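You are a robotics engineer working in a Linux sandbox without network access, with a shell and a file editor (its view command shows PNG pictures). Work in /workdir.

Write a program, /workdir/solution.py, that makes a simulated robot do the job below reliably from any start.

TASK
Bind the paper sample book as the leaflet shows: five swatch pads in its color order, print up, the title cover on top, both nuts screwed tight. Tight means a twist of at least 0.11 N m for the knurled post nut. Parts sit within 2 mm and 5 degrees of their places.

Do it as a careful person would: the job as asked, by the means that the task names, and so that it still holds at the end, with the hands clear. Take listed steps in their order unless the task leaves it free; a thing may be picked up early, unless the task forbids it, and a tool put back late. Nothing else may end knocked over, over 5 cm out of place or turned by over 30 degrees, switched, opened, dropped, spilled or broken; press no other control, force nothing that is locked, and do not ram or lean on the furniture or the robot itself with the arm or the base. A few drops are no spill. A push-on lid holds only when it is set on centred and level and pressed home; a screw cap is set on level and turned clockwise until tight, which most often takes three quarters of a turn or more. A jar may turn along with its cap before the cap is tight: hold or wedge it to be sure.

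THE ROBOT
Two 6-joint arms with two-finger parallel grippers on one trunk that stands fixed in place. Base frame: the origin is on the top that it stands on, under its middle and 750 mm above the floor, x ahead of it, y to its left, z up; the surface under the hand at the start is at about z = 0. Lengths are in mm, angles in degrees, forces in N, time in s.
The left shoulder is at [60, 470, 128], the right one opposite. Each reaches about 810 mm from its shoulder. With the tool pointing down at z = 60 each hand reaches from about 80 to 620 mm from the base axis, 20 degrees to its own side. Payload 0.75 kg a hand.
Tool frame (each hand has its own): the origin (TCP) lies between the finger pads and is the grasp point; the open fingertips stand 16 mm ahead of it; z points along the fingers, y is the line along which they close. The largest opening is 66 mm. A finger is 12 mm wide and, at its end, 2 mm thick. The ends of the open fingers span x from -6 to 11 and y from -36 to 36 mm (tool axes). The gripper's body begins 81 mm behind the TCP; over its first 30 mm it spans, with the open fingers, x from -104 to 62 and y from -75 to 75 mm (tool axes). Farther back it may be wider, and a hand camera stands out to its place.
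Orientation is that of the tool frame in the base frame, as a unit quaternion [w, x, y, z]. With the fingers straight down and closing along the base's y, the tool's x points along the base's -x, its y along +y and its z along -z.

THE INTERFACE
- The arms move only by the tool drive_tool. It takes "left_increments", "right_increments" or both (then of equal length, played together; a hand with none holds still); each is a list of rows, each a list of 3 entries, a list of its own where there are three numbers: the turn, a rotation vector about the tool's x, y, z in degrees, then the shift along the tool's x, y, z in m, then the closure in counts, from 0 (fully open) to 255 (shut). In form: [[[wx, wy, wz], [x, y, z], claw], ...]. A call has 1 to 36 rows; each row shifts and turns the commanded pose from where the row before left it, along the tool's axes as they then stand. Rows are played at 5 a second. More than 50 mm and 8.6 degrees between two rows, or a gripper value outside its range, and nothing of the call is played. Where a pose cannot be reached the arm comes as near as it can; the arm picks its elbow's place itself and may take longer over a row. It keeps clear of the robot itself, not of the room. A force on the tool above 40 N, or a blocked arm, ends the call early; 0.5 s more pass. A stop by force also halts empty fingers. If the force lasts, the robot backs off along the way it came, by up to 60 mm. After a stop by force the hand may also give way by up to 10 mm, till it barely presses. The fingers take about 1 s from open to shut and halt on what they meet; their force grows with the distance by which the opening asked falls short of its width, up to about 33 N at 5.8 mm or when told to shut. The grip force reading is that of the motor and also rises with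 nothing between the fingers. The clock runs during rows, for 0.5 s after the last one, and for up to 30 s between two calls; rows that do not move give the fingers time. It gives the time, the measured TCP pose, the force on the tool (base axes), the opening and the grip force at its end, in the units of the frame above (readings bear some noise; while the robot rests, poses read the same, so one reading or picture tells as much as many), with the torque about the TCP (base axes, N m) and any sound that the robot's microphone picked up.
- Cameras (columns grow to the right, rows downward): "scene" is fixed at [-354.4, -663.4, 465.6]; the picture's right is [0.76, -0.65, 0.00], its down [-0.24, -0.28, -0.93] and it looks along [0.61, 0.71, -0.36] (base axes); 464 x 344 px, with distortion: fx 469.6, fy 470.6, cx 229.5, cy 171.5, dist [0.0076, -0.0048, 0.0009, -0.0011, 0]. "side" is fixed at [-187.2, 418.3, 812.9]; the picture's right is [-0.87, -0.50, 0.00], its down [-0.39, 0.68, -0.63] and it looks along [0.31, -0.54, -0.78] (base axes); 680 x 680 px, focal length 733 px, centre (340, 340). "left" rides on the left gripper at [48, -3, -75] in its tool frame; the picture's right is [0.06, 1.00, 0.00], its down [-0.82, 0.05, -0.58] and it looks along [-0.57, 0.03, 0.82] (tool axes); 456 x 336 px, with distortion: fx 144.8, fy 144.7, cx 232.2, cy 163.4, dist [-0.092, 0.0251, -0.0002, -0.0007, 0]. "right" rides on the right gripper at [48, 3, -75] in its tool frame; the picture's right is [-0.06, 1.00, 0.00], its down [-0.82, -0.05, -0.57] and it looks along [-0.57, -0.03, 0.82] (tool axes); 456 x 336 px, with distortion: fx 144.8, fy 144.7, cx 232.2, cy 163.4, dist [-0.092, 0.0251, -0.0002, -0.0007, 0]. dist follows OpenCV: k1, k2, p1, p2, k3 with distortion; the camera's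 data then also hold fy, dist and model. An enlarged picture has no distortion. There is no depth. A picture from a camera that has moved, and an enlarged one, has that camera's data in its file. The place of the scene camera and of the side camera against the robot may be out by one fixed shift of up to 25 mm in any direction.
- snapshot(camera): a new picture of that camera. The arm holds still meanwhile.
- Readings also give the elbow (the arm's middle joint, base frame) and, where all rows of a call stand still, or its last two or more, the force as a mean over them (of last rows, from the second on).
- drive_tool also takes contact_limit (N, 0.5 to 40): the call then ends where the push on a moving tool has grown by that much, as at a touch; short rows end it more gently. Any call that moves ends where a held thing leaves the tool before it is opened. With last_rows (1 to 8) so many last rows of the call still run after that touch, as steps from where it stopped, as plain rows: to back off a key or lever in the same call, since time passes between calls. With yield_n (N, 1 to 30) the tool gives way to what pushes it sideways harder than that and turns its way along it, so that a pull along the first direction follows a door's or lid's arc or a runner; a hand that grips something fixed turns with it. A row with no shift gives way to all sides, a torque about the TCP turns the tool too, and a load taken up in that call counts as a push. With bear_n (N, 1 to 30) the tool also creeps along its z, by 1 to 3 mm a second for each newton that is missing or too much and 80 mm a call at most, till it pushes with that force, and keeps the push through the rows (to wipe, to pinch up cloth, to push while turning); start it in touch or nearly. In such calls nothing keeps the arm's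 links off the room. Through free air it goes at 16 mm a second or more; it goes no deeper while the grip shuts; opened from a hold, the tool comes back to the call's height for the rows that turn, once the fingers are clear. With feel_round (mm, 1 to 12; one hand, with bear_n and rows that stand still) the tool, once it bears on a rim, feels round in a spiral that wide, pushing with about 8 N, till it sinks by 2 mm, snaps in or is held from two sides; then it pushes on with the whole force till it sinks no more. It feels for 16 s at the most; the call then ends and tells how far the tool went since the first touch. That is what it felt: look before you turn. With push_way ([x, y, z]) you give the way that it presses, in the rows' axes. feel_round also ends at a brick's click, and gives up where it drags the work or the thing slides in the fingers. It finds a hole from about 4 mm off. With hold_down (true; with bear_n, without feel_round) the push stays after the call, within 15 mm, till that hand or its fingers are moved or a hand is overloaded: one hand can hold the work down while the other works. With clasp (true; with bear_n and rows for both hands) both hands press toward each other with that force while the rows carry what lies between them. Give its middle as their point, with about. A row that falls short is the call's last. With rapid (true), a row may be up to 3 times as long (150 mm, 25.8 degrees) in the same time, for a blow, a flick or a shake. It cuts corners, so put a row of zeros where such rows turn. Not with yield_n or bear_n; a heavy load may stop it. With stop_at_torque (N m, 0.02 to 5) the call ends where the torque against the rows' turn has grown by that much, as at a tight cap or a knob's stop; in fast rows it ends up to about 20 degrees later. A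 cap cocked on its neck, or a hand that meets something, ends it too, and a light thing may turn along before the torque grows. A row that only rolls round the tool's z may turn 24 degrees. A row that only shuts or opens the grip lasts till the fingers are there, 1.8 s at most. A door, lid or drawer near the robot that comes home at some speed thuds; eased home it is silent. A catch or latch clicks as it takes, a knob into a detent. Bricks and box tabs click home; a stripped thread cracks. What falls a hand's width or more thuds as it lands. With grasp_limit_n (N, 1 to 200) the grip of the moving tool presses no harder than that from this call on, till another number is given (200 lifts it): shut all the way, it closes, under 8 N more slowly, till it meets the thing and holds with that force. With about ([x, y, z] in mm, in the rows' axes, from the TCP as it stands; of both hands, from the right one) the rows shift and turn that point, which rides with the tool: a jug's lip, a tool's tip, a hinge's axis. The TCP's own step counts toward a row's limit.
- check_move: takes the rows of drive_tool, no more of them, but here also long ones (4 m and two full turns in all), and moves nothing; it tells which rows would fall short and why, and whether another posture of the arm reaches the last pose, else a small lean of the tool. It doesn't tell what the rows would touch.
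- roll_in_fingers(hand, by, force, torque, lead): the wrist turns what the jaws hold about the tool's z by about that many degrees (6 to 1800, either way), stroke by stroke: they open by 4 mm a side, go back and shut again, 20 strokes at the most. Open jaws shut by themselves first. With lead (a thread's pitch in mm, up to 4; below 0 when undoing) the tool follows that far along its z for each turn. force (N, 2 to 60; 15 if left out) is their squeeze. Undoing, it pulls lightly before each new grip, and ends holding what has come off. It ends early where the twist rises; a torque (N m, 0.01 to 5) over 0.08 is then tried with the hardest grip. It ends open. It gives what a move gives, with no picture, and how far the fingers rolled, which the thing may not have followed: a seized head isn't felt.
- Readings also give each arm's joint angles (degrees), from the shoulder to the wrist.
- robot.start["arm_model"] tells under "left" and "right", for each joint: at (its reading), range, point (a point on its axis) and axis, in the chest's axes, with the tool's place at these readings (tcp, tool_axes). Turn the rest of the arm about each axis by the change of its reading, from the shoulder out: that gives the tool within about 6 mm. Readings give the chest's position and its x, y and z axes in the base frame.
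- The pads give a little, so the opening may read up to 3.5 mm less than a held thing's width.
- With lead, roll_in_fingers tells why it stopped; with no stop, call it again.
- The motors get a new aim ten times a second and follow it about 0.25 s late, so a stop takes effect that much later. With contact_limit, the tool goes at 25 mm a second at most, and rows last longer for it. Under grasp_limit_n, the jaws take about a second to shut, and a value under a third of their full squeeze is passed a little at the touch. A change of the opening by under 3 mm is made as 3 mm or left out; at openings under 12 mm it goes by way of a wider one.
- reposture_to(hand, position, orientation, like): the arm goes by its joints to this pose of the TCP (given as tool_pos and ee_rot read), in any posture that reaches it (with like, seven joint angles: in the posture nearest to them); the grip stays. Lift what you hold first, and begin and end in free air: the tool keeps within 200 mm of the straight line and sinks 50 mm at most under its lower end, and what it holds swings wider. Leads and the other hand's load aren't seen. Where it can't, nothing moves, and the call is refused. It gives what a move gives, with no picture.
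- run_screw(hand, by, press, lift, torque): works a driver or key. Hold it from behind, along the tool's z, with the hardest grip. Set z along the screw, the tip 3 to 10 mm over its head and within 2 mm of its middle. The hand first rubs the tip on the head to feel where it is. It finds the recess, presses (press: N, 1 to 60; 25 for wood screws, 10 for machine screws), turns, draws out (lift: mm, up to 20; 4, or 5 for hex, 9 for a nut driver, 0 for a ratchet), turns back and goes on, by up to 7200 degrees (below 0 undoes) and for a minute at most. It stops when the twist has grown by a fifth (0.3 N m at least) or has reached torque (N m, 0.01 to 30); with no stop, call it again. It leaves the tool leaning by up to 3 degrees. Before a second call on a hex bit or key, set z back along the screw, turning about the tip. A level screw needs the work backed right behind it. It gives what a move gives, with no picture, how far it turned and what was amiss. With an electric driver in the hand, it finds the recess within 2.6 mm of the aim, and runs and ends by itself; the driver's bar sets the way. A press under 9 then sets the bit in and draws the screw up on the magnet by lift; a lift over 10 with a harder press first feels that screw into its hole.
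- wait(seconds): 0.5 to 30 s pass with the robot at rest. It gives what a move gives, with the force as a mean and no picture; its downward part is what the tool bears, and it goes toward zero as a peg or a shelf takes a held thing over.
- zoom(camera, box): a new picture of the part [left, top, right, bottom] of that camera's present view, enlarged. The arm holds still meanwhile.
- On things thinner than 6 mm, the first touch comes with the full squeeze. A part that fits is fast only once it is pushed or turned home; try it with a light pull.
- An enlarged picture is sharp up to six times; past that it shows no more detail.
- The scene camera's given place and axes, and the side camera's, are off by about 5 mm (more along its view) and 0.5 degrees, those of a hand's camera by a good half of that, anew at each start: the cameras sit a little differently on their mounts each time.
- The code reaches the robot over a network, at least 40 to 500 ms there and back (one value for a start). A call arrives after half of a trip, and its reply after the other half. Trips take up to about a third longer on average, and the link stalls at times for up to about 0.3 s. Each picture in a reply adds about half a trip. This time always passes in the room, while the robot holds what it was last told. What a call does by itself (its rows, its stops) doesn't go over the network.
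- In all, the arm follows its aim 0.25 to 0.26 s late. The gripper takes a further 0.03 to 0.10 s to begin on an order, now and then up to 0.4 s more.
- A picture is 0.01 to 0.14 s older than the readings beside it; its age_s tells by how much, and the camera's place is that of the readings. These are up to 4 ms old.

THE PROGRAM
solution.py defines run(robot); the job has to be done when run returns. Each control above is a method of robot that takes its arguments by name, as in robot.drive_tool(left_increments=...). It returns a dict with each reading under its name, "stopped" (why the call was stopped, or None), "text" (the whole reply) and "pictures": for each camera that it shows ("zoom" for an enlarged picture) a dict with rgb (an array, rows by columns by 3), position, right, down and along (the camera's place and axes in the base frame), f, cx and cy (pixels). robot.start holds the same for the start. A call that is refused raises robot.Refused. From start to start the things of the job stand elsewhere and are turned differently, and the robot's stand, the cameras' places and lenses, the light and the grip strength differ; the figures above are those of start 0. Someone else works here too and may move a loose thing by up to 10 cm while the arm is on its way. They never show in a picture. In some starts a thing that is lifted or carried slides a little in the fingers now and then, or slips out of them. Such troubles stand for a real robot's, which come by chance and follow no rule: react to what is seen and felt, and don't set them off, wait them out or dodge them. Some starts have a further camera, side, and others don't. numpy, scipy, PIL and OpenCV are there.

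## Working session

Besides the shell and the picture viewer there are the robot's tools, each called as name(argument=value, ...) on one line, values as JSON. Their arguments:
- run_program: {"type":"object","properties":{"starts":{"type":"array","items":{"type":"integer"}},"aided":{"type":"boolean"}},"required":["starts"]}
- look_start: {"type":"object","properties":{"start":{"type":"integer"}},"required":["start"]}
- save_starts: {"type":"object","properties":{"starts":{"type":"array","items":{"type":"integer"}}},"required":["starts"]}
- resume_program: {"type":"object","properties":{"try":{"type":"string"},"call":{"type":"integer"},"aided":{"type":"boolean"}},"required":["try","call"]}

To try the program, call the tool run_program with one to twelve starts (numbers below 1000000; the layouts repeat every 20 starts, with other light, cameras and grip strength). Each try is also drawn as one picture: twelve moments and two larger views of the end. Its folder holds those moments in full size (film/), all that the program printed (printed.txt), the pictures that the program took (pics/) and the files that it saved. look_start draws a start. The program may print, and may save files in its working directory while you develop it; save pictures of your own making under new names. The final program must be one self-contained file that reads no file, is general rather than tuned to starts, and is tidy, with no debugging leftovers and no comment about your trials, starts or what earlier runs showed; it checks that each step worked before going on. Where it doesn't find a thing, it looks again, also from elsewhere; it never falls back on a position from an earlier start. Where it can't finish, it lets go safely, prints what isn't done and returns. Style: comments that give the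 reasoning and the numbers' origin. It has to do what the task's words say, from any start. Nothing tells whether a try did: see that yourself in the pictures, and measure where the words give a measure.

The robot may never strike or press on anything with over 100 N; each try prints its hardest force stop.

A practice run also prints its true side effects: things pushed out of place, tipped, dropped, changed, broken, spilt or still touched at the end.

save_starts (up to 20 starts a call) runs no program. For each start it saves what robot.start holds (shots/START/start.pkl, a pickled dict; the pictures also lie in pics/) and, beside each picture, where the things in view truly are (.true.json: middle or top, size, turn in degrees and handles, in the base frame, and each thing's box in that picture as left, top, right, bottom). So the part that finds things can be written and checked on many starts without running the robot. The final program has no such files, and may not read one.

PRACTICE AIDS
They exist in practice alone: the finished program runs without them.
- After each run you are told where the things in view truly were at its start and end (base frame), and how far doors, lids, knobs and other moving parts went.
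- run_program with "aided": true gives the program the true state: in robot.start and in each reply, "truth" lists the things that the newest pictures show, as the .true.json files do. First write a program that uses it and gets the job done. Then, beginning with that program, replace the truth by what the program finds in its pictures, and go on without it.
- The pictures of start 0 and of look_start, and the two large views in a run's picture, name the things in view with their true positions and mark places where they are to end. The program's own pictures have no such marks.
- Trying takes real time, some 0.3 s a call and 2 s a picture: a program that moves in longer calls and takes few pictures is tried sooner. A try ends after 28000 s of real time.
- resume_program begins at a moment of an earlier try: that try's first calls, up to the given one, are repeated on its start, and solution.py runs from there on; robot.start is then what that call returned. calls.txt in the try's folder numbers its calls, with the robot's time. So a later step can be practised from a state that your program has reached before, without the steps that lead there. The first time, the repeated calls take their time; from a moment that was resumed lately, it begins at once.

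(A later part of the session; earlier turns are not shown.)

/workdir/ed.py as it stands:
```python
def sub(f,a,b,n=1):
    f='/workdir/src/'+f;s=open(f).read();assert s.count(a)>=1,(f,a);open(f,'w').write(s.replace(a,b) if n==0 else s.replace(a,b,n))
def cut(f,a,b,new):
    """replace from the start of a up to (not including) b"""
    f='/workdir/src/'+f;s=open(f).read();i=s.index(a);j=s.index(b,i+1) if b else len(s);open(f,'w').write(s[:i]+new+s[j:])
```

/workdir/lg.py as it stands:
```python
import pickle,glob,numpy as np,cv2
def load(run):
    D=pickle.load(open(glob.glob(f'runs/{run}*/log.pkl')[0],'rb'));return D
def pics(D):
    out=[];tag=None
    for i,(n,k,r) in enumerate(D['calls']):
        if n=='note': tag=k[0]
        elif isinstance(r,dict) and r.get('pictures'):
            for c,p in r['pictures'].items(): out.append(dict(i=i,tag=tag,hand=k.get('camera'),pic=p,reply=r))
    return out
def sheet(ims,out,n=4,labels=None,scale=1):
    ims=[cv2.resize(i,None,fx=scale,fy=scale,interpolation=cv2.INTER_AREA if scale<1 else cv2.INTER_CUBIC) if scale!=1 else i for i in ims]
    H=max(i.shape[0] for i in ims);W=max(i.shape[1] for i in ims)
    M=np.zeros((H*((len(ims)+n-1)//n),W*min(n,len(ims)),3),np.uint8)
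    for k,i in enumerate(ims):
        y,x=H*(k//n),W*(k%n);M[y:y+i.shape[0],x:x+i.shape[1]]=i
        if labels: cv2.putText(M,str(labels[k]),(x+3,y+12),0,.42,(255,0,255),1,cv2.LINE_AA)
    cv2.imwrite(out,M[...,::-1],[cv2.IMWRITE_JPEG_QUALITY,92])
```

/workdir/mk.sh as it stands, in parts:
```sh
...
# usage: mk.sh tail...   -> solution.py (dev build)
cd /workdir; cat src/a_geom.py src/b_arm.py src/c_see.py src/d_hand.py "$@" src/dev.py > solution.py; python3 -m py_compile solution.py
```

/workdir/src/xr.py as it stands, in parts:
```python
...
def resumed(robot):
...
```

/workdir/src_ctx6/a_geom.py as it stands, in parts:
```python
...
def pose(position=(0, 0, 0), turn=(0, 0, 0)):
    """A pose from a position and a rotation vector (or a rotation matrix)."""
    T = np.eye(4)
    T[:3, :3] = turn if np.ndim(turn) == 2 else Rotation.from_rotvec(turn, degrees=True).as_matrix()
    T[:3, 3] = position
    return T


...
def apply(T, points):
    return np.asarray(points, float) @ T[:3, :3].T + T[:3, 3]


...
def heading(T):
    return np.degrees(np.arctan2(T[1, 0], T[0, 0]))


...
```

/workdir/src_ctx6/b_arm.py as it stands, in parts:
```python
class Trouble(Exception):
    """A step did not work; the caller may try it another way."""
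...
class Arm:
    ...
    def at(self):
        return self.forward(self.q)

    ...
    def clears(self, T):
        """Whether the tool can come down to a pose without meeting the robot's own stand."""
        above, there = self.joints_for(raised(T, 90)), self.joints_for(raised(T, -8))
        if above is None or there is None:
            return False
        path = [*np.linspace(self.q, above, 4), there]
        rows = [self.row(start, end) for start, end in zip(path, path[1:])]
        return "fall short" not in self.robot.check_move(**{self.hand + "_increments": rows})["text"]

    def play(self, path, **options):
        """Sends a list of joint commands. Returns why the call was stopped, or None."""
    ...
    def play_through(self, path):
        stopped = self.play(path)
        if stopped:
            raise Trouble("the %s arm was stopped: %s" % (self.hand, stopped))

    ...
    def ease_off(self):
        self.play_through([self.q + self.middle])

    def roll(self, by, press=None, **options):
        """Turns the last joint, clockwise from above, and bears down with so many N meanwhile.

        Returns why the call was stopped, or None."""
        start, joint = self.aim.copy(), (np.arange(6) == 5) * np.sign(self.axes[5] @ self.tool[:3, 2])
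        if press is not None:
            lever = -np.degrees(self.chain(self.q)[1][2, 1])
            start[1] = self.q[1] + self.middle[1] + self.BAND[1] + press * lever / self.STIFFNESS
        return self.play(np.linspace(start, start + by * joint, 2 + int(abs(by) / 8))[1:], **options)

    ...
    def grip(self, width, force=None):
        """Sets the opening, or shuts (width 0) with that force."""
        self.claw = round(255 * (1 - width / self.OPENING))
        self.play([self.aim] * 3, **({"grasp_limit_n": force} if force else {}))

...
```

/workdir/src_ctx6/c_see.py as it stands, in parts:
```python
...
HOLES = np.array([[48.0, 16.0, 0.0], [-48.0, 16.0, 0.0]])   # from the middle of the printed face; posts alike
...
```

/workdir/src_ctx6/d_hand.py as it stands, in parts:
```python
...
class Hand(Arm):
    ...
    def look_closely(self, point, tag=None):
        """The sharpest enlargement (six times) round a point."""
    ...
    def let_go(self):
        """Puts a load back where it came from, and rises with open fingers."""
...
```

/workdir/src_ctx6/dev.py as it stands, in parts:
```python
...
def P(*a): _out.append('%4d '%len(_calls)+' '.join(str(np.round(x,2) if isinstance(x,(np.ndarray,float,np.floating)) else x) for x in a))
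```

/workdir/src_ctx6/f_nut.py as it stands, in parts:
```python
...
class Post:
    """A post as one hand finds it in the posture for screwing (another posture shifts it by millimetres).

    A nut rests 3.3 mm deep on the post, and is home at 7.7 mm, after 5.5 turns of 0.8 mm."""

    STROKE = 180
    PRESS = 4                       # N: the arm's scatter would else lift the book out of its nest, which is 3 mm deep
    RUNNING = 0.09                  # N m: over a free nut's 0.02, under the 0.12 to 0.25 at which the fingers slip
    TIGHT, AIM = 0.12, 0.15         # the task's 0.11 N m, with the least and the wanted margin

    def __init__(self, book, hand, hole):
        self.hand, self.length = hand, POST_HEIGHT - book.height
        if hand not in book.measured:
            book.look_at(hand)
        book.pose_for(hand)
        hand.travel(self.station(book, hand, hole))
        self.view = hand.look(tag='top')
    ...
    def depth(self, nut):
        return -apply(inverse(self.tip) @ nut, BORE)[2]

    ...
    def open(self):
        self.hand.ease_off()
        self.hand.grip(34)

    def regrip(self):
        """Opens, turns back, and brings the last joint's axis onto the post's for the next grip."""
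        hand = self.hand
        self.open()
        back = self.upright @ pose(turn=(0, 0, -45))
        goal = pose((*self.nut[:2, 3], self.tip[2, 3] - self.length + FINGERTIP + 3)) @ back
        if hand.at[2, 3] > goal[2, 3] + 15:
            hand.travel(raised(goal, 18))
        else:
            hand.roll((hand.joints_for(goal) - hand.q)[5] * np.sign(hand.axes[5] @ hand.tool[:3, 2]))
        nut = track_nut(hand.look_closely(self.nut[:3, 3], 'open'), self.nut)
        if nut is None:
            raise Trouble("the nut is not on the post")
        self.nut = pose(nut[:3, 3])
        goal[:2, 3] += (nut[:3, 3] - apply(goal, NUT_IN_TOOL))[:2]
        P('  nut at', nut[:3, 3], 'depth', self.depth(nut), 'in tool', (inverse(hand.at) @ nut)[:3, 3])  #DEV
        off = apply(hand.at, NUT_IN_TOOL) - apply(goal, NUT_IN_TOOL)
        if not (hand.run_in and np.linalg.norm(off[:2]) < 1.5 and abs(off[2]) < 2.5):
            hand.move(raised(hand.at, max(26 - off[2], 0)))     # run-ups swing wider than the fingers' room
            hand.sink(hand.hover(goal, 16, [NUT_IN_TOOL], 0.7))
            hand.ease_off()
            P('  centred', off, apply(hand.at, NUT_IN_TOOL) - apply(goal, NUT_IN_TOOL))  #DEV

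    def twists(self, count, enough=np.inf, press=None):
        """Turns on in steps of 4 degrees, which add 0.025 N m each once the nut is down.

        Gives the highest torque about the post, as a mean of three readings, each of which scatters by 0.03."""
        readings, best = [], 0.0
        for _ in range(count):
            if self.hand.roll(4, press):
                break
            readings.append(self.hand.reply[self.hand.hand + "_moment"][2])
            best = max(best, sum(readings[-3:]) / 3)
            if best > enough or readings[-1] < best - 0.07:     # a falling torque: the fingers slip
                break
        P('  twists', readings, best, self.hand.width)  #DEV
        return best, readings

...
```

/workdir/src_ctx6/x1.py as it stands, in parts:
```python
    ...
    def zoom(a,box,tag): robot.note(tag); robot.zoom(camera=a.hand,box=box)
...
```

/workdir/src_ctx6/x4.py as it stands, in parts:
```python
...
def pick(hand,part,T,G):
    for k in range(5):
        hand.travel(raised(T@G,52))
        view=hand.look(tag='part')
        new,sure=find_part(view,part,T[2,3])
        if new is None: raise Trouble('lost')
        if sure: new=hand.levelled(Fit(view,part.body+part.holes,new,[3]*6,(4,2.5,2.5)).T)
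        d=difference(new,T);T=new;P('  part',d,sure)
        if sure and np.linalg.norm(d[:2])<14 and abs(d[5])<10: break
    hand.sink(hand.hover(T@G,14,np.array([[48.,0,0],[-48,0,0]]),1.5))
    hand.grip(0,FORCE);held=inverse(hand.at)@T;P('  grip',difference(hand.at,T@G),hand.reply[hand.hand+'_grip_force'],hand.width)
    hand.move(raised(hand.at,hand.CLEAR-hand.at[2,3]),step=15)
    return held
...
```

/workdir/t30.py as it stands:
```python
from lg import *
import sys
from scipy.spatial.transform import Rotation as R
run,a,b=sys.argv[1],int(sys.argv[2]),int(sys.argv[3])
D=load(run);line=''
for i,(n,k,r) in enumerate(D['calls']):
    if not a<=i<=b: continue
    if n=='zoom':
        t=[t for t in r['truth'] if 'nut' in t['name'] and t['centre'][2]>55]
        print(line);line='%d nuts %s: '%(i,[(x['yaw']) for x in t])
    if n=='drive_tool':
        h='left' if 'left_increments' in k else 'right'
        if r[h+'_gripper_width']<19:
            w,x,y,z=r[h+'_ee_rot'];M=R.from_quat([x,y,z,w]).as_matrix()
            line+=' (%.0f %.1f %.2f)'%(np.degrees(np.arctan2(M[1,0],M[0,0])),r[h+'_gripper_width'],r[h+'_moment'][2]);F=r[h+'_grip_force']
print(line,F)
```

```bash
cd /workdir && grep -E " S " runs/029_start208/trace.txt | cut -c1-110 | tr -s ' ' | sed -n '11,13p;18,32p'; python3 - <<'E'
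from lg import *
import collections
for run in ['029_start208','027_start201','027_start206']:
    D=load(run);c=collections.Counter()
    for i,(n,k,r) in enumerate(D['calls']):
        if isinstance(r,dict):
            for l in r['text'].split('\n'):
                if not l.startswith(('left_','right_','clock','chest')): c[l[:60]]+=1
    print(run,[x for x in c.most_common(12)])
E
```

```text
 46 S slow 158.98 [-52.0, -87.0] 16.6 0.11 [-1.1 -7.3 5.9] []
 48 S slow 144.08 [-56.0, -87.0] 16.2 0.28 [ -3.7 -12.3 5.7] []
 62 S grip -42.49 [-57.0, -87.0] 16.9 0.01 [-1.1 -2.1 -0.4] []
 72 S slow -121.63 [-63.0, -87.0] 17.1 0.01 [-4. -7.6 5. ] []
 74 S slow -136.86 [-64.0, -87.0] 16.8 0.15 [-0.7 -2.2 3.8] []
 76 S slow -152.39 [-78.0, -87.0] 16.3 0.29 [-2. -5.8 4.9] []
 78 S slow -169.04 [-79.0, -87.0] 17.1 0.11 [-3.5 -7.8 4.3] []
 80 S slow 175.23 [-92.0, -87.0] 17.1 0.11 [ 0.7 0. 10.1] []
 82 S slow 159.31 [-108.0, -87.0] 17.1 0.12 [ 0.2 -0.4 7.5] []
 84 S slow 143.35 [-123.0, -87.0] 17.1 0.1 [-1.5 -3.4 9. ] []
 99 S grip -43.11 [-124.0, -87.0] 17.1 0.1 [ 0. 0.9 10.4] []
 101 S fast -88.51 [-124.0, -87.0] 17.4 0.12 [-3.3 -6.5 2.1] []
 103 S fast -134.24 [-124.0, -87.0] 17.4 0.1 [-3.1 -4.5 2.1] []
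 105 S fast 179.48 [-124.0, -87.0] 17.2 0.02 [1.8 2.4 8.2] []
 107 S fast 133.04 [-150.0, -87.0] 16.4 0.13 [ 1.5 0.2 10.2] []
 124 S grip -43.6 [-128.0, -87.0] 17.1 0.05 [-2.6 -2.6 8.7] []
 126 S fast -88.5 [-128.0, -87.0] 17.5 0.1 [-0.9 -3.3 4.5] []
 128 S fast -134.74 [-128.0, -87.0] 17.5 0.13 [-2.8 -6. 2.5] []
029_start208 [('5.89 times; it has an f, cx and cy of its own', 51), ("right joints allow a turn about the tool's z of: [250.0, -10", 37), ("right joints allow a turn about the tool's z of: [200.0, -14", 7), ("right joints allow a turn about the tool's z of: [70.0, -270", 7), ("right joints allow a turn about the tool's z of: [60.0, -280", 7), ("right joints allow a turn about the tool's z of: [120.0, -22", 6), ("right joints allow a turn about the tool's z of: [150.0, -19", 4), ("right joints allow a turn about the tool's z of: [100.0, -24", 4), ("right joints allow a turn about the tool's z of: [230.0, -11", 2), ("right joints allow a turn about the tool's z of: [210.0, -13", 2), ("right joints allow a turn about the tool's z of: [180.0, -16", 2), ("right joints allow a turn about the tool's z of: [170.0, -18", 2)]
027_start201 [("right joints allow a turn about the tool's z of: [250.0, -90", 187), ('1.27 times; it has an f, cx and cy of its own', 68), ("left joints allow a turn about the tool's z of: [190.0, -150", 67), ("left joints allow a turn about the tool's z of: [150.0, -190", 57), ("right joints allow a turn about the tool's z of: [200.0, -14", 53), ("left joints allow a turn about the tool's z of: [150.0, -200", 37), ("left joints allow a turn about the tool's z of: [140.0, -200", 35), ("left joints allow a turn about the tool's z of: [10.0, -330.", 33), ("right joints allow a turn about the tool's z of: [70.0, -270", 27), ("right joints allow a turn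 about the tool's z of: [210.0, -14", 18), ('5.89 times; it has an f, cx and cy of its own', 17), ("left joints allow a turn about the tool's z of: [120.0, -220", 14)]
027_start206 [("right joints allow a turn about the tool's z of: [240.0, -10", 116), ('1.27 times; it has an f, cx and cy of its own', 77), ("left joints allow a turn about the tool's z of: [160.0, -190", 69), ("right joints allow a turn about the tool's z of: [190.0, -15", 68), ("left joints allow a turn about the tool's z of: [200.0, -150", 63), ("left joints allow a turn about the tool's z of: [200.0, -140", 47), ("right joints allow a turn about the tool's z of: [200.0, -14", 43), ("right joints allow a turn about the tool's z of: [60.0, -280", 30), ("left joints allow a turn about the tool's z of: [320.0, -20.", 28), ('5.88 times; it has an f, cx and cy of its own', 19), ("right joints allow a turn about the tool's z of: [230.0, -12", 19), ("left joints allow a turn about the tool's z of: [260.0, -80.", 18)]
```

```bash
cd /workdir && python3 - <<'E'
from lg import *
import collections,glob,re
for run in ['029_start208']+[g[5:] for g in sorted(glob.glob('runs/027*'))]:
    D=load(run);c=collections.defaultdict(list)
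    for i,(n,k,r) in enumerate(D['calls']):
        if isinstance(r,dict) and n!='check_move':
            for l in r['text'].split('\n'):
                if not l.startswith(('left_','right_','clock','chest')) and 'joints allow' not in l and 'times; it' not in l: c[re.sub(r'[\d.]+','#',l)[:110]].append(i)
    print(run,[(k,v[:12]) for k,v in c.items() if 'torque' not in k and 'twist' not in k])
    if run.startswith('029'):
        for i in (76,78,80,82,84,107,124): print(i,[(t['centre'],t['yaw'],t['tilt']) for t in D['calls'][i-1][2]['truth'] if 'nut' in t['name'] or 'title' in t['name']])
E
cat runs/029_start208/printed.txt; ls runs/029_start208 | head
```

```text
029_start208 []
76 [([276.0, 10.0, 56.0], -87.0, 0), ([135.0, -31.0, 7.0], -180.0, 0), ([294.0, -38.0, 64.0], -78.0, 0)]
78 [([276.0, 10.0, 56.0], -87.0, 0), ([135.0, -31.0, 7.0], -180.0, 0), ([293.0, -38.0, 64.0], -79.0, 0)]
80 [([276.0, 11.0, 56.0], -87.0, 0), ([135.0, -31.0, 7.0], -180.0, 0), ([293.0, -37.0, 64.0], -92.0, 0)]
82 [([276.0, 11.0, 56.0], -87.0, 0), ([135.0, -31.0, 7.0], -180.0, 0), ([293.0, -37.0, 64.0], -108.0, 0)]
84 [([276.0, 11.0, 56.0], -87.0, 0), ([135.0, -31.0, 7.0], -180.0, 0), ([294.0, -36.0, 64.0], -123.0, 0)]
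107 [([277.0, 12.0, 56.0], -87.0, 0), ([135.0, -31.0, 7.0], -180.0, 0), ([295.0, -36.0, 64.0], -150.0, 0)]
124 [([277.0, 10.0, 56.0], -87.0, 0), ([135.0, -31.0, 7.0], -180.0, 0), ([295.0, -37.0, 64.0], -128.0, 0)]
027_start201 []
027_start204 []
027_start206 [('stopped in row # (left hand): the held thing left the tool; the commanded pose is now the measured one', [358])]
027_start208 []
027_start212 []
027_start213 []
027_start215 []
027_start216 []
calls.txt
film
film.png
log.pkl
pics
printed.txt
solution.py
trace.txt
```

```bash
cd /workdir && python3 t30.py 027_start213 765 825 | cut -c1-200; python3 - <<'E'
from lg import *
D=load('029_start208');ks=set()
for n,k,r in D['calls']:
    if isinstance(r,dict): ks|=set(r)
print(ks)
E
```

```text
766 nuts [71.0]:  (137 15.7 -0.01) (-43 15.7 0.05) (-43 15.7 -0.01)
774 nuts [-109.0]:  (137 16.5 -0.01) (100 16.8 -0.18) (101 16.8 -0.06)
782 nuts [-143.0]: 
807 nuts [-143.0]:  (137 16.5 0.05) (134 16.5 0.25) (131 16.5 0.30) (131 16.5 0.03)
821 nuts [-149.0]:  33.4
{'right_gripper_width', 'left_gripper_width', '5.81 times; it has an f, cx and cy of its own', 'left_moment', 'right_elbow', '1.27 times; it has an f, cx and cy of its own', 'stopped', 'chest position', 'left_ee_rot', 'left_joint angles', 'left_grip_force', 'clock', 'right_grip_force', 'right_tool_pos', "right joints allow a turn about the tool's z of", 'pictures', 'left_wrist_force', 'left_elbow', 'chest axes', 'truth', 'right_moment', '5.88 times; it has an f, cx and cy of its own', '5.89 times; it has an f, cx and cy of its own', 'left_mean force', 'text', 'right_mean force', 'left_tool_pos', 'right_joint angles', 'right_wrist_force', '5.84 times; it has an f, cx and cy of its own', 'right_ee_rot'}
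```

```bash
cd /workdir && python3 mkres.py 027_start213 774 6; cat > src/x12.py <<'E'
def run(robot):
    job,parts=resumed(robot);hand=job.hand
    hand.let_go()
    hole=min(HOLES,key=lambda h:np.linalg.norm((apply(job.book.sighting,h)-hand.at[:3,3])[:2]))
    post=Post(job.book,hand,hole)
    def state(tag):
        M=hand.reply[hand.hand+'_moment'][2];snd=[l for l in hand.reply['text'].split('\n') if not l.startswith(('left','right','clock','chest'))]
        r=robot.zoom(camera=hand.hand,box=[190,130,266,186])
        t=[t['yaw'] for t in r['truth'] if 'nut' in t['name'] and t['centre'][2]>55]
        P('S',tag[0],round(heading(hand.at)),*map(int,t),hand.width,M,round(np.hypot(*hand.force[:2])),round(hand.force[2]),*snd)
    for k in range(3):
        post.regrip();hand.grip(0,200);state('grip')
        for j in range(30): hand.roll(6,2);state('slow')
    hand.grip(34);state('open')
    hand.roll(-2);hand.grip(0,200);state('grip')
    for k in range(24):
        hand.roll(-6);state('back')
    hand.let_go()
E
./mk.sh src/e_book.py src/f_nut.py src/g_job.py src/xr.py src/x12.py
```

```text
call 634 {'left': array([269.11, -50.62,  13.62]), 'right': array([272.07, -31.59,  13.76])}
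```

resume_program(try="027_start213", call=634, aided=true)

```text
start 213: the program crashed; ended at 1272 s after 96 calls; force stops 0; side effects: book nut is still touched; picture: runs/030_start213/film.png
truly, at the start (base frame, mm): purple swatch pad middle [372.0, 190.0, 24.0], turned -87.0 degrees; green swatch pad middle [202.0, 181.0, 24.0], turned -87.0 degrees; yellow swatch pad middle [228.0, -269.0, 24.0], turned -87.0 degrees; orange swatch pad middle [398.0, -259.0, 24.0], turned 93.0 degrees; red swatch pad middle [287.0, 186.0, 24.0], turned 93.0 degrees; title cover middle [385.0, -34.0, 21.0], turned -87.0 degrees; knurled post nut middle [178.0, -42.0, 19.0], turned -49.0 degrees; knurled post nut middle [110.0, -163.0, 7.0], turned 77.0 degrees; back cover middle [275.0, -40.0, 38.0], turned -87.0 degrees; sample book board middle [300.0, -39.0, 10.0], turned -87.0 degrees; white swatch pad middle [313.0, -264.0, 24.0], turned -87.0 degrees; leaflet middle [577.0, -6.0, 133.0], turned -89.0 degrees
truly, at the end (base frame, mm): purple swatch pad middle [276.0, -57.0, 23.0], turned -87.0 degrees; green swatch pad middle [277.0, -58.0, 31.0], turned -88.0 degrees; yellow swatch pad middle [278.0, -57.0, 38.0], turned -87.0 degrees; orange swatch pad middle [280.0, -57.0, 46.0], turned -87.0 degrees; red swatch pad middle [281.0, -57.0, 54.0], turned -87.0 degrees; title cover middle [282.0, -58.0, 60.0], turned -87.0 degrees; knurled post nut middle [296.0, -8.0, 65.0], turned -157.0 degrees; knurled post nut middle [110.0, -163.0, 7.0], turned 77.0 degrees; back cover middle [279.0, -57.0, 42.0], turned -87.0 degrees; sample book board middle [299.0, -55.0, 10.0], turned -87.0 degrees; white swatch pad middle [312.0, -279.0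, 24.0], turned -87.0 degrees; leaflet middle [577.0, -6.0, 133.0], turned -89.0 degrees
Traceback (most recent call last):
  File "solution.py", line 1665, in run
    _run(log)
    ~~~~^^^^^
  File "solution.py", line 1636, in run
    post.regrip();hand.grip(0,200);state('grip')
    ~~~~~~~~~~~^^
  File "solution.py", line 1295, in regrip
    raise Trouble("the nut is not on the post")
<run_path>.Trouble: the nut is not on the post
```

```bash
cd /workdir && grep -E " S " runs/030_start213/trace.txt | cut -c8-160 | tr '\n' '|'
```

```text
g 137 -109 16.5 0.0 1 1|s 132 -114 16.5 0.05 11 4|s 126 -120 16.5 0.11 10 4|s 120 -126 16.5 0.11 3 6|s 114 -131 16.5 0.2 8 2|s 108 -136 16.5 0.16 11 2|s 102 -141 16.8 0.17 4 4|s 97 -146 16.8 0.27 9 4|s 90 -150 16.8 0.23 13 3|s 85 -154 16.8 0.31 8 5|s 79 -157 16.8 0.28 10 4|s 72 -157 16.8 0.22 11 4|s 66 -157 17.1 0.15 12 4|s 60 -157 16.5 0.09 10 4|s 54 -157 16.2 0.17 8 4|s 48 -157 15.9 0.07 2 8|s 42 -156 12.5 0.03 8 6|s 36 -156 11.0 0.09 4 8|s 30 -156 0.0 0.0 5 2 stopped in row 1 (left hand): the held thing left the tool; the commanded pose is now the measured one|s 24 -156 0.0 0.03 4 -2|s 18 -156 0.0 0.02 8 -1|s 12 -156 0.0 0.01 3 0|s 7 -156 0.0 0.03 2 0|s 0 -156 0.0 0.01 8 -2|s -6 -156 0.0 -0.02 1 2|s -12 -156 0.0 0.01 8 -2|s -18 -156 0.0 -0.04 6 -1|s -24 -156 0.0 0.01 4 0|s -30 -156 0.0 0.04 3 1|s -36 -156 0.0 0.0 6 0|s -42 -156 0.0 0.03 6 2|
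```

```bash
cd /workdir && python3 - <<'E'
from lg import *
import collections,glob,re
D=load('029_start208')
for i in range(104,126):
    n,k,r=D['calls'][i]
    if isinstance(r,dict): print(i,n,r['right_gripper_width'],r['right_joint angles'][6],r['right_tool_pos'],[t['yaw'] for t in r.get('truth',[]) if 'nut' in t['name'] and t['centre'][2]>55],end=' | ')
print(sum(c[0]!='note' for c in D['calls'][:84]))
print(D['calls'][74][2]['text'][-400:])
for run in [g[5:-8] for g in sorted(glob.glob('runs/02[0-6]*/log.pkl'))]:
    D=load(run);c=collections.defaultdict(list)
    for i,(n,k,r) in enumerate(D['calls']):
        if isinstance(r,dict) and n!='check_move':
            for l in r['text'].split('\n'):
                if not l.startswith(('left_','right_','clock','chest','stopped')) and 'joints allow' not in l and 'times; it' not in l: c[re.sub(r'[\d.]+','#',l)[:110]].append(i)
    if c: print(run,[(k,v[:12]) for k,v in c.items()])
E
grep -il -E "crack|thud|click" runs/*/calls.txt runs/*/printed.txt | head
```

```text
Traceback (most recent call last):
  File "<stdin>", line 6, in <module>
KeyError: 'right_gripper_width'
```

```bash
cd /workdir && python3 - <<'E'
from lg import *
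import collections,glob,re
D=load('029_start208')
for i in range(104,126):
    n,k,r=D['calls'][i]
    if n=='drive_tool': print(i,r['right_gripper_width'],r['right_joint angles'][6],np.round(r['right_tool_pos']),end=' | ')
    if n=='zoom': print(i,[t['yaw'] for t in r.get('truth',[]) if 'nut' in t['name'] and t['centre'][2]>55])
print(sum(c[0]!='note' for c in D['calls'][:84]))
for run in [g[5:-8] for g in sorted(glob.glob('runs/02[0-6]*/log.pkl'))]:
    D=load(run);c=collections.defaultdict(list)
    for i,(n,k,r) in enumerate(D['calls']):
        if isinstance(r,dict) and n!='check_move':
            for l in r['text'].split('\n'):
                if not l.startswith(('left_','right_','clock','chest','stopped')) and 'joints allow' not in l and 'times; it' not in l: c[re.sub(r'[\d.]+','#',l)[:110]].append(i)
    if c: print(run,[(k,v[:12]) for k,v in c.items()])
E
sed -n 60,64p runs/029_start208/calls.txt | cut -c1-200
```

```text
104 [-124.0]
105 16.4 108.5 [299. -38.  73.] | 106 [-150.0]
107 16.3 107.8 [300. -39.  73.] | 108 34.3 107.7 [301. -41.  74.] | 109 34.3 -75.1 [303. -41.  75.] | 112 [-128.0]
113 34.3 -75.7 [305. -43. 106.] | 114 34.3 -75.7 [297. -36. 104.] | 115 34.3 -75.7 [292. -34.  92.] | 116 34.3 -74.8 [293. -32.  93.] | 117 34.3 -74.8 [292. -34.  93.] | 119 34.3 -74.7 [291. -34.  78.] | 120 34.3 -74.7 [291. -33.  81.] | 121 17.1 -74.7 [292. -32.  83.] | 122 17.1 -73.7 [292. -32.  83.] | 123 [-128.0]
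124 17.5 -28.8 [293. -32.  80.] | 125 [-128.0]
78
60 99.8 s zoom
61 100.1 s zoom
62 102.0 s drive_tool
63 104.6 s drive_tool
64 106.0 s drive_tool
```

```bash
cd /workdir && python3 t30.py 027_start201 822 900 | cut -c1-200; python3 t30.py 027_start201 1075 1135 | cut -c1-200; python3 t30.py 027_start204 895 940 | cut -c1-200;  python3 - <<'E'
from lg import *
import glob
for run in [g[5:] for g in sorted(glob.glob('runs/027*'))][:3]:
    D=load(run)
    print([ (i,r['stopped'].split('(')[0][15:]+r['stopped'].split(':')[1][:0]) for i,(n,k,r) in enumerate(D['calls']) if isinstance(r,dict) and r['stopped']])
print([r['stopped'] for i,(n,k,r) in enumerate(D['calls']) if isinstance(r,dict) and r['stopped']][-1])
E
```

```text
825 nuts [32.0]:  (-41 15.8 0.02) (139 15.8 0.02) (139 15.8 0.00)
833 nuts [-153.0]:  (-41 15.8 0.01) (-121 15.8 -0.16) (-121 15.8 -0.11)
841 nuts [127.0]:  (-41 16.4 0.04) (-45 16.4 0.06) (-49 16.4 0.07) (-53 16.4 0.08) (-57 16.4 0.09) (-61 16.4 0.10) (-65 16.4 0.14) (-69 16.4 0.08) (-69 16.4 0.06)
865 nuts [101.0]:  (-41 17.1 -0.01) (-55 16.7 -0.16) (-54 16.7 -0.07)
879 nuts [103.0]:  (-40 16.7 -0.03) (-44 16.4 0.03) (-48 16.1 -0.03) (-52 15.8 0.04) (-55 15.8 0.21) (-59 15.8 0.32) (-63 16.1 0.34) (-63 16.1 0.05)
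898 nuts [102.0]:  33.4
 (137 16.7 0.05) (65 16.7 -0.13) (65 16.7 -0.02)
1088 nuts [-86.0, 102.0]: 
1110 nuts [-86.0, 102.0]:  (137 17.1 0.04) (134 17.1 0.16) (130 17.1 0.08) (125 16.7 0.06) (122 16.7 0.07) (117 16.7 0.14) (114 16.4 0.22) (110 16.7 0.26) (110 16.7 0.01)
1131 nuts [-88.0, 102.0]:  33.2

896 nuts [-19.0]:  (-43 16.6 0.01) (-85 16.7 -0.19) (-85 16.7 -0.16)
911 nuts [-58.0]: 
929 nuts [-58.0]:  (-42 16.0 0.00) (-45 16.0 0.29) (-49 16.0 0.31) (-49 16.0 -0.06)
937 nuts [-65.0]:  33.2
[(669, '20 '), (713, '13 '), (793, '11 '), (835, '12 '), (873, '4 '), (1082, '11 ')]
[(905, '8 '), (1030, '21 '), (1119, '21 '), (1192, '17 ')]
[(358, '7 '), (678, '11 '), (724, '13 '), (783, '22 '), (819, '7 '), (1102, '22 '), (1193, '9 ')]
stopped in row 9 (right hand): the torque grew by the amount asked; the commanded pose is now the measured one
```

```bash
cd /workdir && python3 mkres.py 027_start208 651 6; python3 - <<'E'
from ed import *
cut('x12.py',"    for k in range(3):","    hand.let_go()\n"[:0] or None,"""    for k in range(5):
        post.regrip();hand.roll(k*11);hand.grip(0,200);state('grip')
        for j in range(8): hand.roll(12,2);state('slow')
    post.open();hand.let_go()
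""")
E
./mk.sh src/e_book.py src/f_nut.py src/g_job.py src/xr.py src/x12.py; head -3 runs/029_start208/calls.txt
```

```text
call 519 {'left': array([274.43,   4.84,  16.64]), 'right': array([273.05,  12.09,  16.29])}
1 4.7 s drive_tool
2 9.0 s drive_tool
3 10.1 s wait
```

resume_program(try="029_start208", call=78, aided=true)

```text
start 208: the program crashed; ended at 131 s after 4 calls; force stops 0; side effects: none; picture: runs/031_start208/film.png
truly, at the start (base frame, mm): purple swatch pad middle [372.0, 240.0, 24.0], turned -87.0 degrees; green swatch pad middle [202.0, 231.0, 24.0], turned -87.0 degrees; yellow swatch pad middle [228.0, -219.0, 24.0], turned -87.0 degrees; orange swatch pad middle [398.0, -209.0, 24.0], turned 93.0 degrees; red swatch pad middle [287.0, 236.0, 24.0], turned 93.0 degrees; title cover middle [385.0, 16.0, 21.0], turned -87.0 degrees; knurled post nut middle [135.0, -31.0, 7.0], turned -180.0 degrees; knurled post nut middle [110.0, -98.0, 7.0], turned -148.0 degrees; back cover middle [275.0, 10.0, 38.0], turned -87.0 degrees; sample book board middle [300.0, 11.0, 10.0], turned -87.0 degrees; white swatch pad middle [313.0, -214.0, 24.0], turned -87.0 degrees; leaflet middle [595.0, -52.0, 133.0], turned -85.0 degrees
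truly, at the end (base frame, mm): purple swatch pad middle [274.0, 8.0, 19.0], turned -87.0 degrees; green swatch pad middle [200.0, 231.0, 24.0], turned -87.0 degrees; yellow swatch pad middle [228.0, -219.0, 24.0], turned -87.0 degrees; orange swatch pad middle [398.0, -209.0, 24.0], turned 93.0 degrees; red swatch pad middle [287.0, 236.0, 24.0], turned 93.0 degrees; title cover middle [385.0, 16.0, 21.0], turned -87.0 degrees; knurled post nut middle [135.0, -31.0, 7.0], turned -180.0 degrees; knurled post nut middle [110.0, -98.0, 7.0], turned -148.0 degrees; back cover middle [274.0, 9.0, 38.0], turned -87.0 degrees; sample book board middle [300.0, 11.0, 10.0], turned -87.0 degrees; white swatch pad middle [313.0, -214.0, 24.0], turned -87.0 degrees; leaflet middle [595.0, -52.0, 133.0], turned -85.0 degrees
Traceback (most recent call last):
  File "solution.py", line 1661, in run
    _run(log)
    ~~~~^^^^^
  File "solution.py", line 1629, in run
    post=Post(job.book,hand,hole)
  File "solution.py", line 1238, in __init__
    ends = book.post_ends(hand, self.view)
  File "solution.py", line 1030, in post_ends
    raise Trouble("the top of the book does not look as it should")
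<run_path>.Trouble: the top of the book does not look as it should
```

```bash
cd /workdir && grep -E " S " runs/031_start208/trace.txt | cut -c8-160 | tr '\n' '|'
```

```text
(no output)
```

resume_program(try="029_start208", call=597, aided=true)

```text
start 208: the program ran to its end; ended at 1217 s after 174 calls; force stops 0; side effects: none; picture: runs/032_start208/film.png
truly, at the start (base frame, mm): purple swatch pad middle [372.0, 240.0, 24.0], turned -87.0 degrees; green swatch pad middle [202.0, 231.0, 24.0], turned -87.0 degrees; yellow swatch pad middle [228.0, -219.0, 24.0], turned -87.0 degrees; orange swatch pad middle [398.0, -209.0, 24.0], turned 93.0 degrees; red swatch pad middle [287.0, 236.0, 24.0], turned 93.0 degrees; title cover middle [385.0, 16.0, 21.0], turned -87.0 degrees; knurled post nut middle [135.0, -31.0, 7.0], turned -180.0 degrees; knurled post nut middle [110.0, -98.0, 7.0], turned -148.0 degrees; back cover middle [275.0, 10.0, 38.0], turned -87.0 degrees; sample book board middle [300.0, 11.0, 10.0], turned -87.0 degrees; white swatch pad middle [313.0, -214.0, 24.0], turned -87.0 degrees; leaflet middle [595.0, -52.0, 133.0], turned -85.0 degrees
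truly, at the end (base frame, mm): purple swatch pad middle [276.0, 11.0, 18.0], turned -87.0 degrees; green swatch pad middle [276.0, 12.0, 26.0], turned -87.0 degrees; yellow swatch pad middle [277.0, 11.0, 34.0], turned -87.0 degrees; orange swatch pad middle [277.0, 11.0, 42.0], turned -87.0 degrees; red swatch pad middle [276.0, 11.0, 50.0], turned -87.0 degrees; title cover middle [277.0, 12.0, 56.0], turned -87.0 degrees; knurled post nut middle [135.0, -31.0, 7.0], turned -180.0 degrees; knurled post nut middle [295.0, -36.0, 64.0], turned -168.0 degrees; back cover middle [276.0, 11.0, 38.0], turned -87.0 degrees; sample book board middle [300.0, 11.0, 10.0], turned -87.0 degrees; white swatch pad middle [313.0, -213.0, 24.0], turned -87.0 degrees; leaflet middle [595.0, -52.0, 133.0], turned -85.0 degrees
```

```bash
cd /workdir && grep -E " S " runs/032_start208/trace.txt | cut -c8-160 | tr '\n' '|'
```

```text
g -42 -125 17.2 0.02 5 0|s -54 -125 16.9 0.11 3 3|s -65 -125 17.1 0.18 4 2|s -77 -125 17.3 0.15 2 2|s -90 -125 17.2 0.06 5 4|s -101 -125 16.9 0.14 1 5|s -113 -125 17.1 0.11 2 8|s -126 -126 17.2 0.12 2 6|s -138 -126 16.7 0.04 5 5|g -53 -125 16.8 -0.01 8 1|s -64 -125 17.1 0.17 7 1|s -77 -125 17.3 0.13 1 2|s -89 -126 17.2 0.06 4 4|s -101 -126 16.9 0.1 1 2|s -113 -126 17.1 0.17 3 2|s -125 -126 17.3 0.13 3 2|s -137 -126 17.2 0.1 2 3|s -149 -126 16.7 0.08 2 2|g -65 -125 16.9 0.01 0 0|s -76 -125 17.2 0.13 4 5|s -88 -125 17.1 0.03 2 10|s -100 -125 16.9 0.14 9 5|s -111 -125 16.5 0.24 5 7|s -124 -125 17.1 0.15 2 8|s -136 -137 17.1 0.13 6 7|s -148 -149 17.1 0.14 4 16|s -160 -161 17.1 0.16 2 12|g -76 -162 17.2 0.03 1 1|s -87 -162 17.1 0.11 4 5|s -99 -162 16.9 0.13 6 4|s -111 -162 17.2 0.1 5 10|s -123 -162 17.3 0.07 7 10|s -135 -162 16.9 0.14 3 3|s -147 -163 16.3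 0.26 1 4|s -159 -163 17.1 0.13 1 1|s -171 -163 16.9 0.07 6 3|g -87 -169 17.2 0.03 4 0|s -98 -169 16.8 0.12 11 2|s -110 -169 17.1 0.17 9 1|s -121 -169 17.2 0.19 7 6|s -134 -168 17.1 0.03 4 7|s -146 -168 16.9 0.16 4 6|s -158 -168 17.1 0.14 6 4|s -170 -168 17.1 0.02 1 6|s 178 -168 17.1 0.09 1 7|
```

```bash
cd /workdir && python3 mkres.py 027_start201 899 6; python3 - <<'E'
from ed import *
cut('x12.py',"    for k in range(5):",None,"""    for rel in (8,30,3,18):
        post.regrip()
        r=robot.zoom(camera=hand.hand,box=[190,130,266,186])
        t=[t['yaw'] for t in r['truth'] if 'nut' in t['name'] and t['centre'][2]>55][0]
        hand.roll((heading(hand.at)-t-rel)%45);hand.grip(0,200);state('grip')
        for j in range(7): hand.roll(3,2);state('slow')
    post.regrip();hand.roll(90);hand.roll(-2);hand.grip(0,200);state('grip')
    for j in range(16): hand.roll(-3,2);state('back')
    for j in range(24): hand.roll(3,2);state('slow')
    post.open();hand.let_go()
""")
E
./mk.sh src/e_book.py src/f_nut.py src/g_job.py src/xr.py src/x12.py
```

```text
call 737 {'left': array([276.8 ,  10.19,  15.25]), 'right': array([272.37,  12.41,  14.75])}
```

resume_program(try="027_start201", call=737, aided=true)

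```text
start 201: the program ran to its end; ended at 1477 s after 219 calls; force stops 0; side effects: none; picture: runs/033_start201/film.png
truly, at the start (base frame, mm): purple swatch pad middle [372.0, 240.0, 24.0], turned -87.0 degrees; green swatch pad middle [202.0, 231.0, 24.0], turned -87.0 degrees; yellow swatch pad middle [228.0, -219.0, 24.0], turned -87.0 degrees; orange swatch pad middle [398.0, -209.0, 24.0], turned 93.0 degrees; red swatch pad middle [287.0, 236.0, 24.0], turned 93.0 degrees; title cover middle [385.0, 16.0, 21.0], turned -87.0 degrees; knurled post nut middle [138.0, 66.0, 7.0], turned 7.0 degrees; knurled post nut middle [187.0, 7.0, 19.0], turned 41.0 degrees; back cover middle [275.0, 10.0, 38.0], turned -87.0 degrees; sample book board middle [300.0, 11.0, 10.0], turned -87.0 degrees; white swatch pad middle [313.0, -214.0, 24.0], turned -87.0 degrees; leaflet middle [606.0, 36.0, 133.0], turned -79.0 degrees
truly, at the end (base frame, mm): purple swatch pad middle [276.0, 11.0, 18.0], turned -88.0 degrees; green swatch pad middle [275.0, 11.0, 26.0], turned -87.0 degrees; yellow swatch pad middle [276.0, 11.0, 34.0], turned -87.0 degrees; orange swatch pad middle [276.0, 11.0, 42.0], turned -87.0 degrees; red swatch pad middle [276.0, 11.0, 50.0], turned -87.0 degrees; title cover middle [276.0, 11.0, 56.0], turned -87.0 degrees; knurled post nut middle [138.0, 66.0, 7.0], turned 7.0 degrees; knurled post nut middle [294.0, -36.0, 64.0], turned 87.0 degrees; back cover middle [276.0, 11.0, 38.0], turned -87.0 degrees; sample book board middle [300.0, 12.0, 10.0], turned -87.0 degrees; white swatch pad middle [313.0, -213.0, 24.0], turned -87.0 degrees; leaflet middle [606.0, 36.0, 133.0], turned -79.0 degrees
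```

```bash
cd /workdir && grep -E " S " runs/033_start201/trace.txt | cut -c8-160 | tr '\n' '|'
```

```text
g -70 102 17.1 0.04 3 -1|s -72 102 17.1 0.18 8 6|s -75 102 17.1 0.15 1 4|s -78 102 17.1 0.14 8 6|s -81 102 17.1 0.11 2 6|s -84 102 17.1 0.11 6 4|s -87 102 17.1 0.11 1 5|s -90 102 16.7 0.13 1 6|g -48 103 15.8 -0.05 2 0|s -51 103 15.8 0.07 3 4|s -53 100 15.8 0.08 8 6|s -56 98 15.8 0.05 8 3|s -59 95 15.8 0.08 6 6|s -62 92 15.8 0.1 0 7|s -65 89 15.8 0.09 6 6|s -68 87 15.8 0.13 1 6|g -42 90 17.1 0.06 6 0|s -44 90 17.1 0.13 5 -1|s -47 89 17.1 0.14 5 0|s -50 89 17.1 0.12 7 0|s -53 89 17.1 0.1 6 2|s -57 89 16.7 0.08 5 0|s -59 89 16.7 0.05 4 0|s -62 89 16.7 0.16 4 2|g -72 90 16.7 0.04 1 -1|s -74 89 16.4 0.21 3 5|s -77 89 16.7 0.25 2 10|s -80 89 17.1 0.26 0 6|s -83 89 17.1 0.3 1 8|s -86 89 17.1 0.26 1 5|s -89 89 17.1 0.22 4 7|s -92 89 16.7 0.14 1 6|g -129 89 17.1 0.06 9 2|b -126 89 17.1 -0.14 5 2|b -123 89 16.7 -0.11 9 2|b -120 90 16.7 -0.1 9 2|b -117 90 16.7 -0.09 10 3|b -114 90 16.7 -0.15 8 1|b -111 90 16.7 -0.22 9 2|b -109 91 16.1 -0.2 3 2|b -106 91 16.7 -0.21 4 5|b -102 91 16.7 -0.17 9 4|b -100 91 16.7 -0.17 8 4|b -96 91 17.1 -0.16 6 3|b -94 92 17.1 -0.18 4 3|b -90 92 17.1 -0.2 9 3|b -87 92 17.1 -0.18 3 3|b -84 92 17.1 -0.12 8 4|b -81 92 17.1 -0.11 9 3|s -83 91 17.1 0.23 0 3|s -85 91 17.1 0.15 10 5|s -88 91 17.1 0.16 6 3|s -91 91 17.1 0.11 9 2|s -95 91 17.1 0.1 10 2|s -98 91 17.1 0.15 7 3|s -100 91 16.7 0.16 8 2|s -104 91 16.1 -0.02 1 4|s -107 91 16.1 0.08 2 6|s -110 91 15.8 0.1 3 6|s -112 91 15.8 0.26 3 4|s -115 91 16.1 0.36 8 5|s -118 90 16.1 0.33 8 4|s -121 90 16.4 0.35 2 4|s -124 90 16.7 0.27 3 4|s -127 90 16.7 0.29 3 3|s -130 89 16.7 0.18 3 4|s -134 89 16.7 0.2 4 8|s -137 89 16.7 0.2 4 8|s -140 89 16.7 0.17 2 4|s -143 89 16.7 0.14 2 6|s -146 87 16.7 0.14 6 12|s -149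 86 16.4 0.1 3 8|s -152 86 16.4 0.13 3 9|
```

```bash
cd /workdir && cat > t31.py <<'E'
from lg import *
import sys,glob
# per nut: unwrapped angle at each look, with what happened in between
for run in [g[5:] for g in sorted(glob.glob('runs/'+sys.argv[1]+'*'))]:
    D=load(run);seq={};ev='';turn=0;last=None;h=None
    for i,(n,k,r) in enumerate(D['calls']):
        if n=='drive_tool':
            h='left' if 'left_increments' in k else 'right';q=r[h+'_joint angles'][6];pos=np.array(r[h+'_tool_pos'])
            if r[h+'_gripper_width']<19 and last is not None and pos[2]>60: turn+=abs(q-last)
            last=q
            if r['stopped'] and 'torque' in r['stopped']: ev+='S%.2f'%r[h+'_moment'][2]
        if n=='zoom' and D['calls'][i-1][1][0] in('open','end'):
            t=min([t for t in r['truth'] if 'nut' in t['name']],key=lambda t:np.linalg.norm(t['centre']-pos))
            s=seq.setdefault(t['centre'][1]>D['start']['truth'][0]['centre'][1]-230,[])
            if s: d=(s[-1][1]-t['yaw']+90)%360-90;s.append((s[-1][0]+d,t['yaw'],ev,turn-d,t['centre'][2]))
            else: s.append((0,t['yaw'],'',0,t['centre'][2]))
            ev='';turn=0
    for s in seq.values(): print(run[-3:],' '.join('%d%s%s'%(a-s[-1][0],e,'(slip%d)'%sl if sl>12 else '')+('z%d'%z if j==0 or z!=s[j-1][4] else '') for j,(a,y,e,sl,z) in enumerate(s)))
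E
python3 t31.py 027
```

```text
201 -2070z69 -1903(slip12)z68 -1724 -1544 -1364z67 -1184 -1003z66 -858S-0.11 -688 -602S-0.21z65 -602 -573 -393 -318S-0.07 -290 -105z64 -25S-0.16 1 -1S-0.16(slip16) 0(slip21)
201 -2048z69 -1869z68 -1689 -1509 -1329z67 -1149 -969z66 -789 -609 -430z65 -251 -71z64 -2S-0.13 -2 0(slip25)
204 -2047z69 -1865z68 -1679 -1497z67 -1309 -1126 -947z66 -766 -586z65 -403 -224 -46z64 -7S-0.19 -7 0
204 -2051z69 -1870z68 -1689 -1508 -1363S0.01z67 -1186 -1013z66 -833 -652 -472z65 -330S-0.09 -330 -305 -125z64 -7S-0.22 0(slip16)
206 -2036z69 -1841z68 -1660 -1480z67 -1300 -1120 -939z66 -858S-0.12 -858 -835 -749S-0.11 -731 -550z65 -356 -175 -21S-0.13z64 -11(slip17) -2S-0.15(slip30) 0(slip17)
206 -2045z69 -1864z68 -1682 -1493z67 -1311 -1129 -962S-0.13z66 -772 -592z65 -411 -232 -50z64 -1S-0.05 -1 0(slip18)
208 -2031z69 -1847z68 -1660 -1517S-0.10 -1336z67 -1157 -977z66 -796 -615 -434z65 -254 -74z64 -9S-0.14 -9 -9(slip27) -9(slip28) -1(slip19) -1S-0.11 0(slip26)
208 -2023z69 -1841z68 -1650 -1467z67 -1287 -1106 -925z66 -744 -564z65 -384 -205 -25z64 -9S-0.12 -9 -5(slip23) 0(slip22)
212 -2040z69 -1858z68 -1666 -1485z67 -1305 -1125 -946z66 -765 -585z65 -405 -226 -46z64 -6S-0.07 -6 0
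212 -2060z69 -1888z68 -1707 -1527 -1347z67 -1167 -988z66 -807 -627 -448z65 -270 -110S-0.04z64 -110 -83 -28S-0.10 -28 -7S-0.11(slip17) 0
213 -2046z69 -1868z68 -1690 -1558S-0.14(slip12) -1380z67 -1209 -1104S-0.10 -933z66 -752 -578z65 -401 -220 -40z64 -6S-0.18 -6 0
213 -2044z69 -1858z68 -1675 -1489z67 -1308 -1125 -947z66 -768 -588z65 -408 -228 -49z64 -11S-0.15 -11 0
215 -2036z69 -1857z68 -1687 -1507 -1328z67 -1148 -968z66 -788 -649S-0.09 -649 -624 -440z65 -259 -79z64 -5S-0.16 0(slip21) 0(slip15)
215 -2045z69 -1865z68 -1685 -1504 -1325z67 -1145 -963z66 -780 -598 -417z65 -237 -57z64 -3S-0.15 -3 0
216 -2036z69 -1864z68 -1688 -1508 -1328z67 -1148 -967z66 -787 -608 -427z65 -247 -67z64 -1S-0.11 -1 0(slip25) 0(slip27)
216 -2090z69 -1908z68 -1724 -1557S-0.08 -1377z67 -1211(slip14) -1032z66 -853 -673 -492z65 -313 -133z64 -46S-0.18 -46 -19 1 -1S-0.07 0
```

```bash
cd /workdir && python3 - <<'E'
from ed import *
cut('f_nut.py',"    def twists(self",None,'''    def torques(self, count, press=None):
        """Turns on in steps of 3 degrees, which add 0.02 N m each once the nut is down; reads the torque after each."""
        for _ in range(count):
            if self.hand.roll(3, press):
                break
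            yield self.hand.reply[self.hand.hand + "_moment"][2]

    def tighten(self, friction):
        """Steps on with one grip. Gives the twist that was surely reached: the mean of the last few readings,
        less three times the scatter of that mean (0.025 N m for a single reading)."""
        readings, sure = [], 0.0
        for torque in self.torques(15, self.PRESS / 2):
            readings.insert(0, torque - friction)
            count = np.arange(len(readings)) + 1
            sure = max(sure, np.max(np.cumsum(readings) / count - 0.075 / np.sqrt(count)))
            if sure > self.AIM:
                break
        P('  twists', np.array(readings[::-1]), sure, friction, self.hand.width)  #DEV
        return sure

    def screw(self):
        """Runs the nut down in half turns, and tightens it till the wrist reads enough torque."""
        hand, down, twist, grips = self.hand, False, 0.0, 0
        self.regrip()
        friction = np.mean(list(self.torques(8)))       # the joint's own, as the fingers are open
        for _ in range(36):
            # How well the fingers hold on the knurl changes with a period of 45 degrees, so each grip is placed anew.
            self.regrip(17 * grips % 45 if down else 0)
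            hand.grip(0, hand.HARDEST)
            if not down:
                q = hand.q[5]  #DEV
                down = hand.roll(self.STROKE, self.PRESS, stop_at_torque=self.RUNNING) and self.depth(self.nut) > self.length - 2
                P('  roll', hand.q[5] - q, 'M', hand.reply[hand.hand + '_moment'][2], hand.width, hand.reply[hand.hand + '_grip_force'], (hand.reply['stopped'] or '')[:70])  #DEV
                continue
            reached = self.tighten(friction)
            down, twist = reached > self.RUNNING / 2, max(twist, reached)
            grips += down
            if twist > self.AIM or (twist > self.TIGHT and grips > 5):
                self.open()
                hand.look_closely(self.nut[:3, 3], 'end')  #DEV
                print("A nut is screwed down with at least %.2f N m." % twist)
                return hand.let_go()
        raise Trouble("the nut does not get tight")
''')
sub('f_nut.py','def regrip(self):','def regrip(self, ahead=0):')
sub('f_nut.py','pose(turn=(0, 0, -45))','pose(turn=(0, 0, ahead - 45))')
sub('f_nut.py',"TIGHT, AIM = 0.12, 0.15         # the task's 0.11 N m, with the least and the wanted margin","TIGHT, AIM = 0.11, 0.135        # the task's twist, and the same with a margin")
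sub('f_nut.py',"after 5.5 turns of 0.8 mm","after six turns")
sub('b_arm.py',"        self.play_through([self.q + self.middle])\n",'''        """Takes the arm's push off a thing, but does not turn it back."""
        self.play_through([np.r_[(self.q + self.middle)[:5], self.aim[5]]])
''')
sub('b_arm.py',"2 + int(abs(by) / 8))[1:], **options)","1 + count)[1:], **options)")
sub('b_arm.py',"        return self.play(np.linspace(start, start + by","        count = max(int(np.ceil(abs(by) / (8 if press is None else 5))), 1)     # a stop comes two rows late\n        return self.play(np.linspace(start, start + by")
E
for s in 201 204 206 208 212 213 215 216; do echo $s $(awk '/sunk/{printf " |"} /step/{gsub(/[][]/," "); if (last!="" && last-$3<2 && last-$3>-2) printf " (%.0f: %.1f %.1f)",$3,$4,$5; last=$3}' runs/027_start$s/trace.txt); done; ./tr.sh 027_start204 50 75 "hover|held"
```

```text
201 | | | | | (17: 1.0 1.7) (18: 0.1 0.2) (3: 1.1 1.0) | | |
204 | (42: 0.9 -1.3) (42: 1.4 -1.5) (42: 1.3 -1.5) | (43: 0.9 -0.0) | | | | (18: 0.9 1.3) (18: 0.8 1.3) (18: 0.9 1.3) | | |
206 | | | | | | | (4: 0.3 0.8)
208 | | | | | (2: 1.1 -1.2) (2: 1.0 -1.2) (2: 1.0 -1.2) | (2: 0.1 -0.3)
212 | | | | | (3: 0.6 0.9) (4: 0.8 0.9) (4: 0.3 0.5) | |
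213 | | | | (18: 0.8 0.1) | | | (3: 0.2 0.4)
215 | | | | | | | (3: 0.4 0.9)
216 | | | | | | (3: 0.5 0.5) (3: 0.4 0.6) (3: 0.5 0.6) | | | (5: 0.6 0.4) (2: 1.3 0.8) (2: 1.8 0.9) (2: 1.8 0.7) |
  59   through 0.24 [-0.05  0.25 -0.  ]
  66   sunk [4.75 4.03] [-0.19 -0.71 -4.33 -0.22  0.43 -0.05]
  67     step 46.35 [-0.09 -1.37 42.45 -0.38 -0.12  0.01] [-1.3  0.7  6.1]
  68     step 42.45 [ 0.21 -1.47 42.05 -0.53 -0.28  0.02] [ 1.6 -4.3 12.3]
  72     step 42.34 [ 0.92 -1.31 42.34 -0.72 -0.39  0.02] [-0.2 -0.7  8.5]
```

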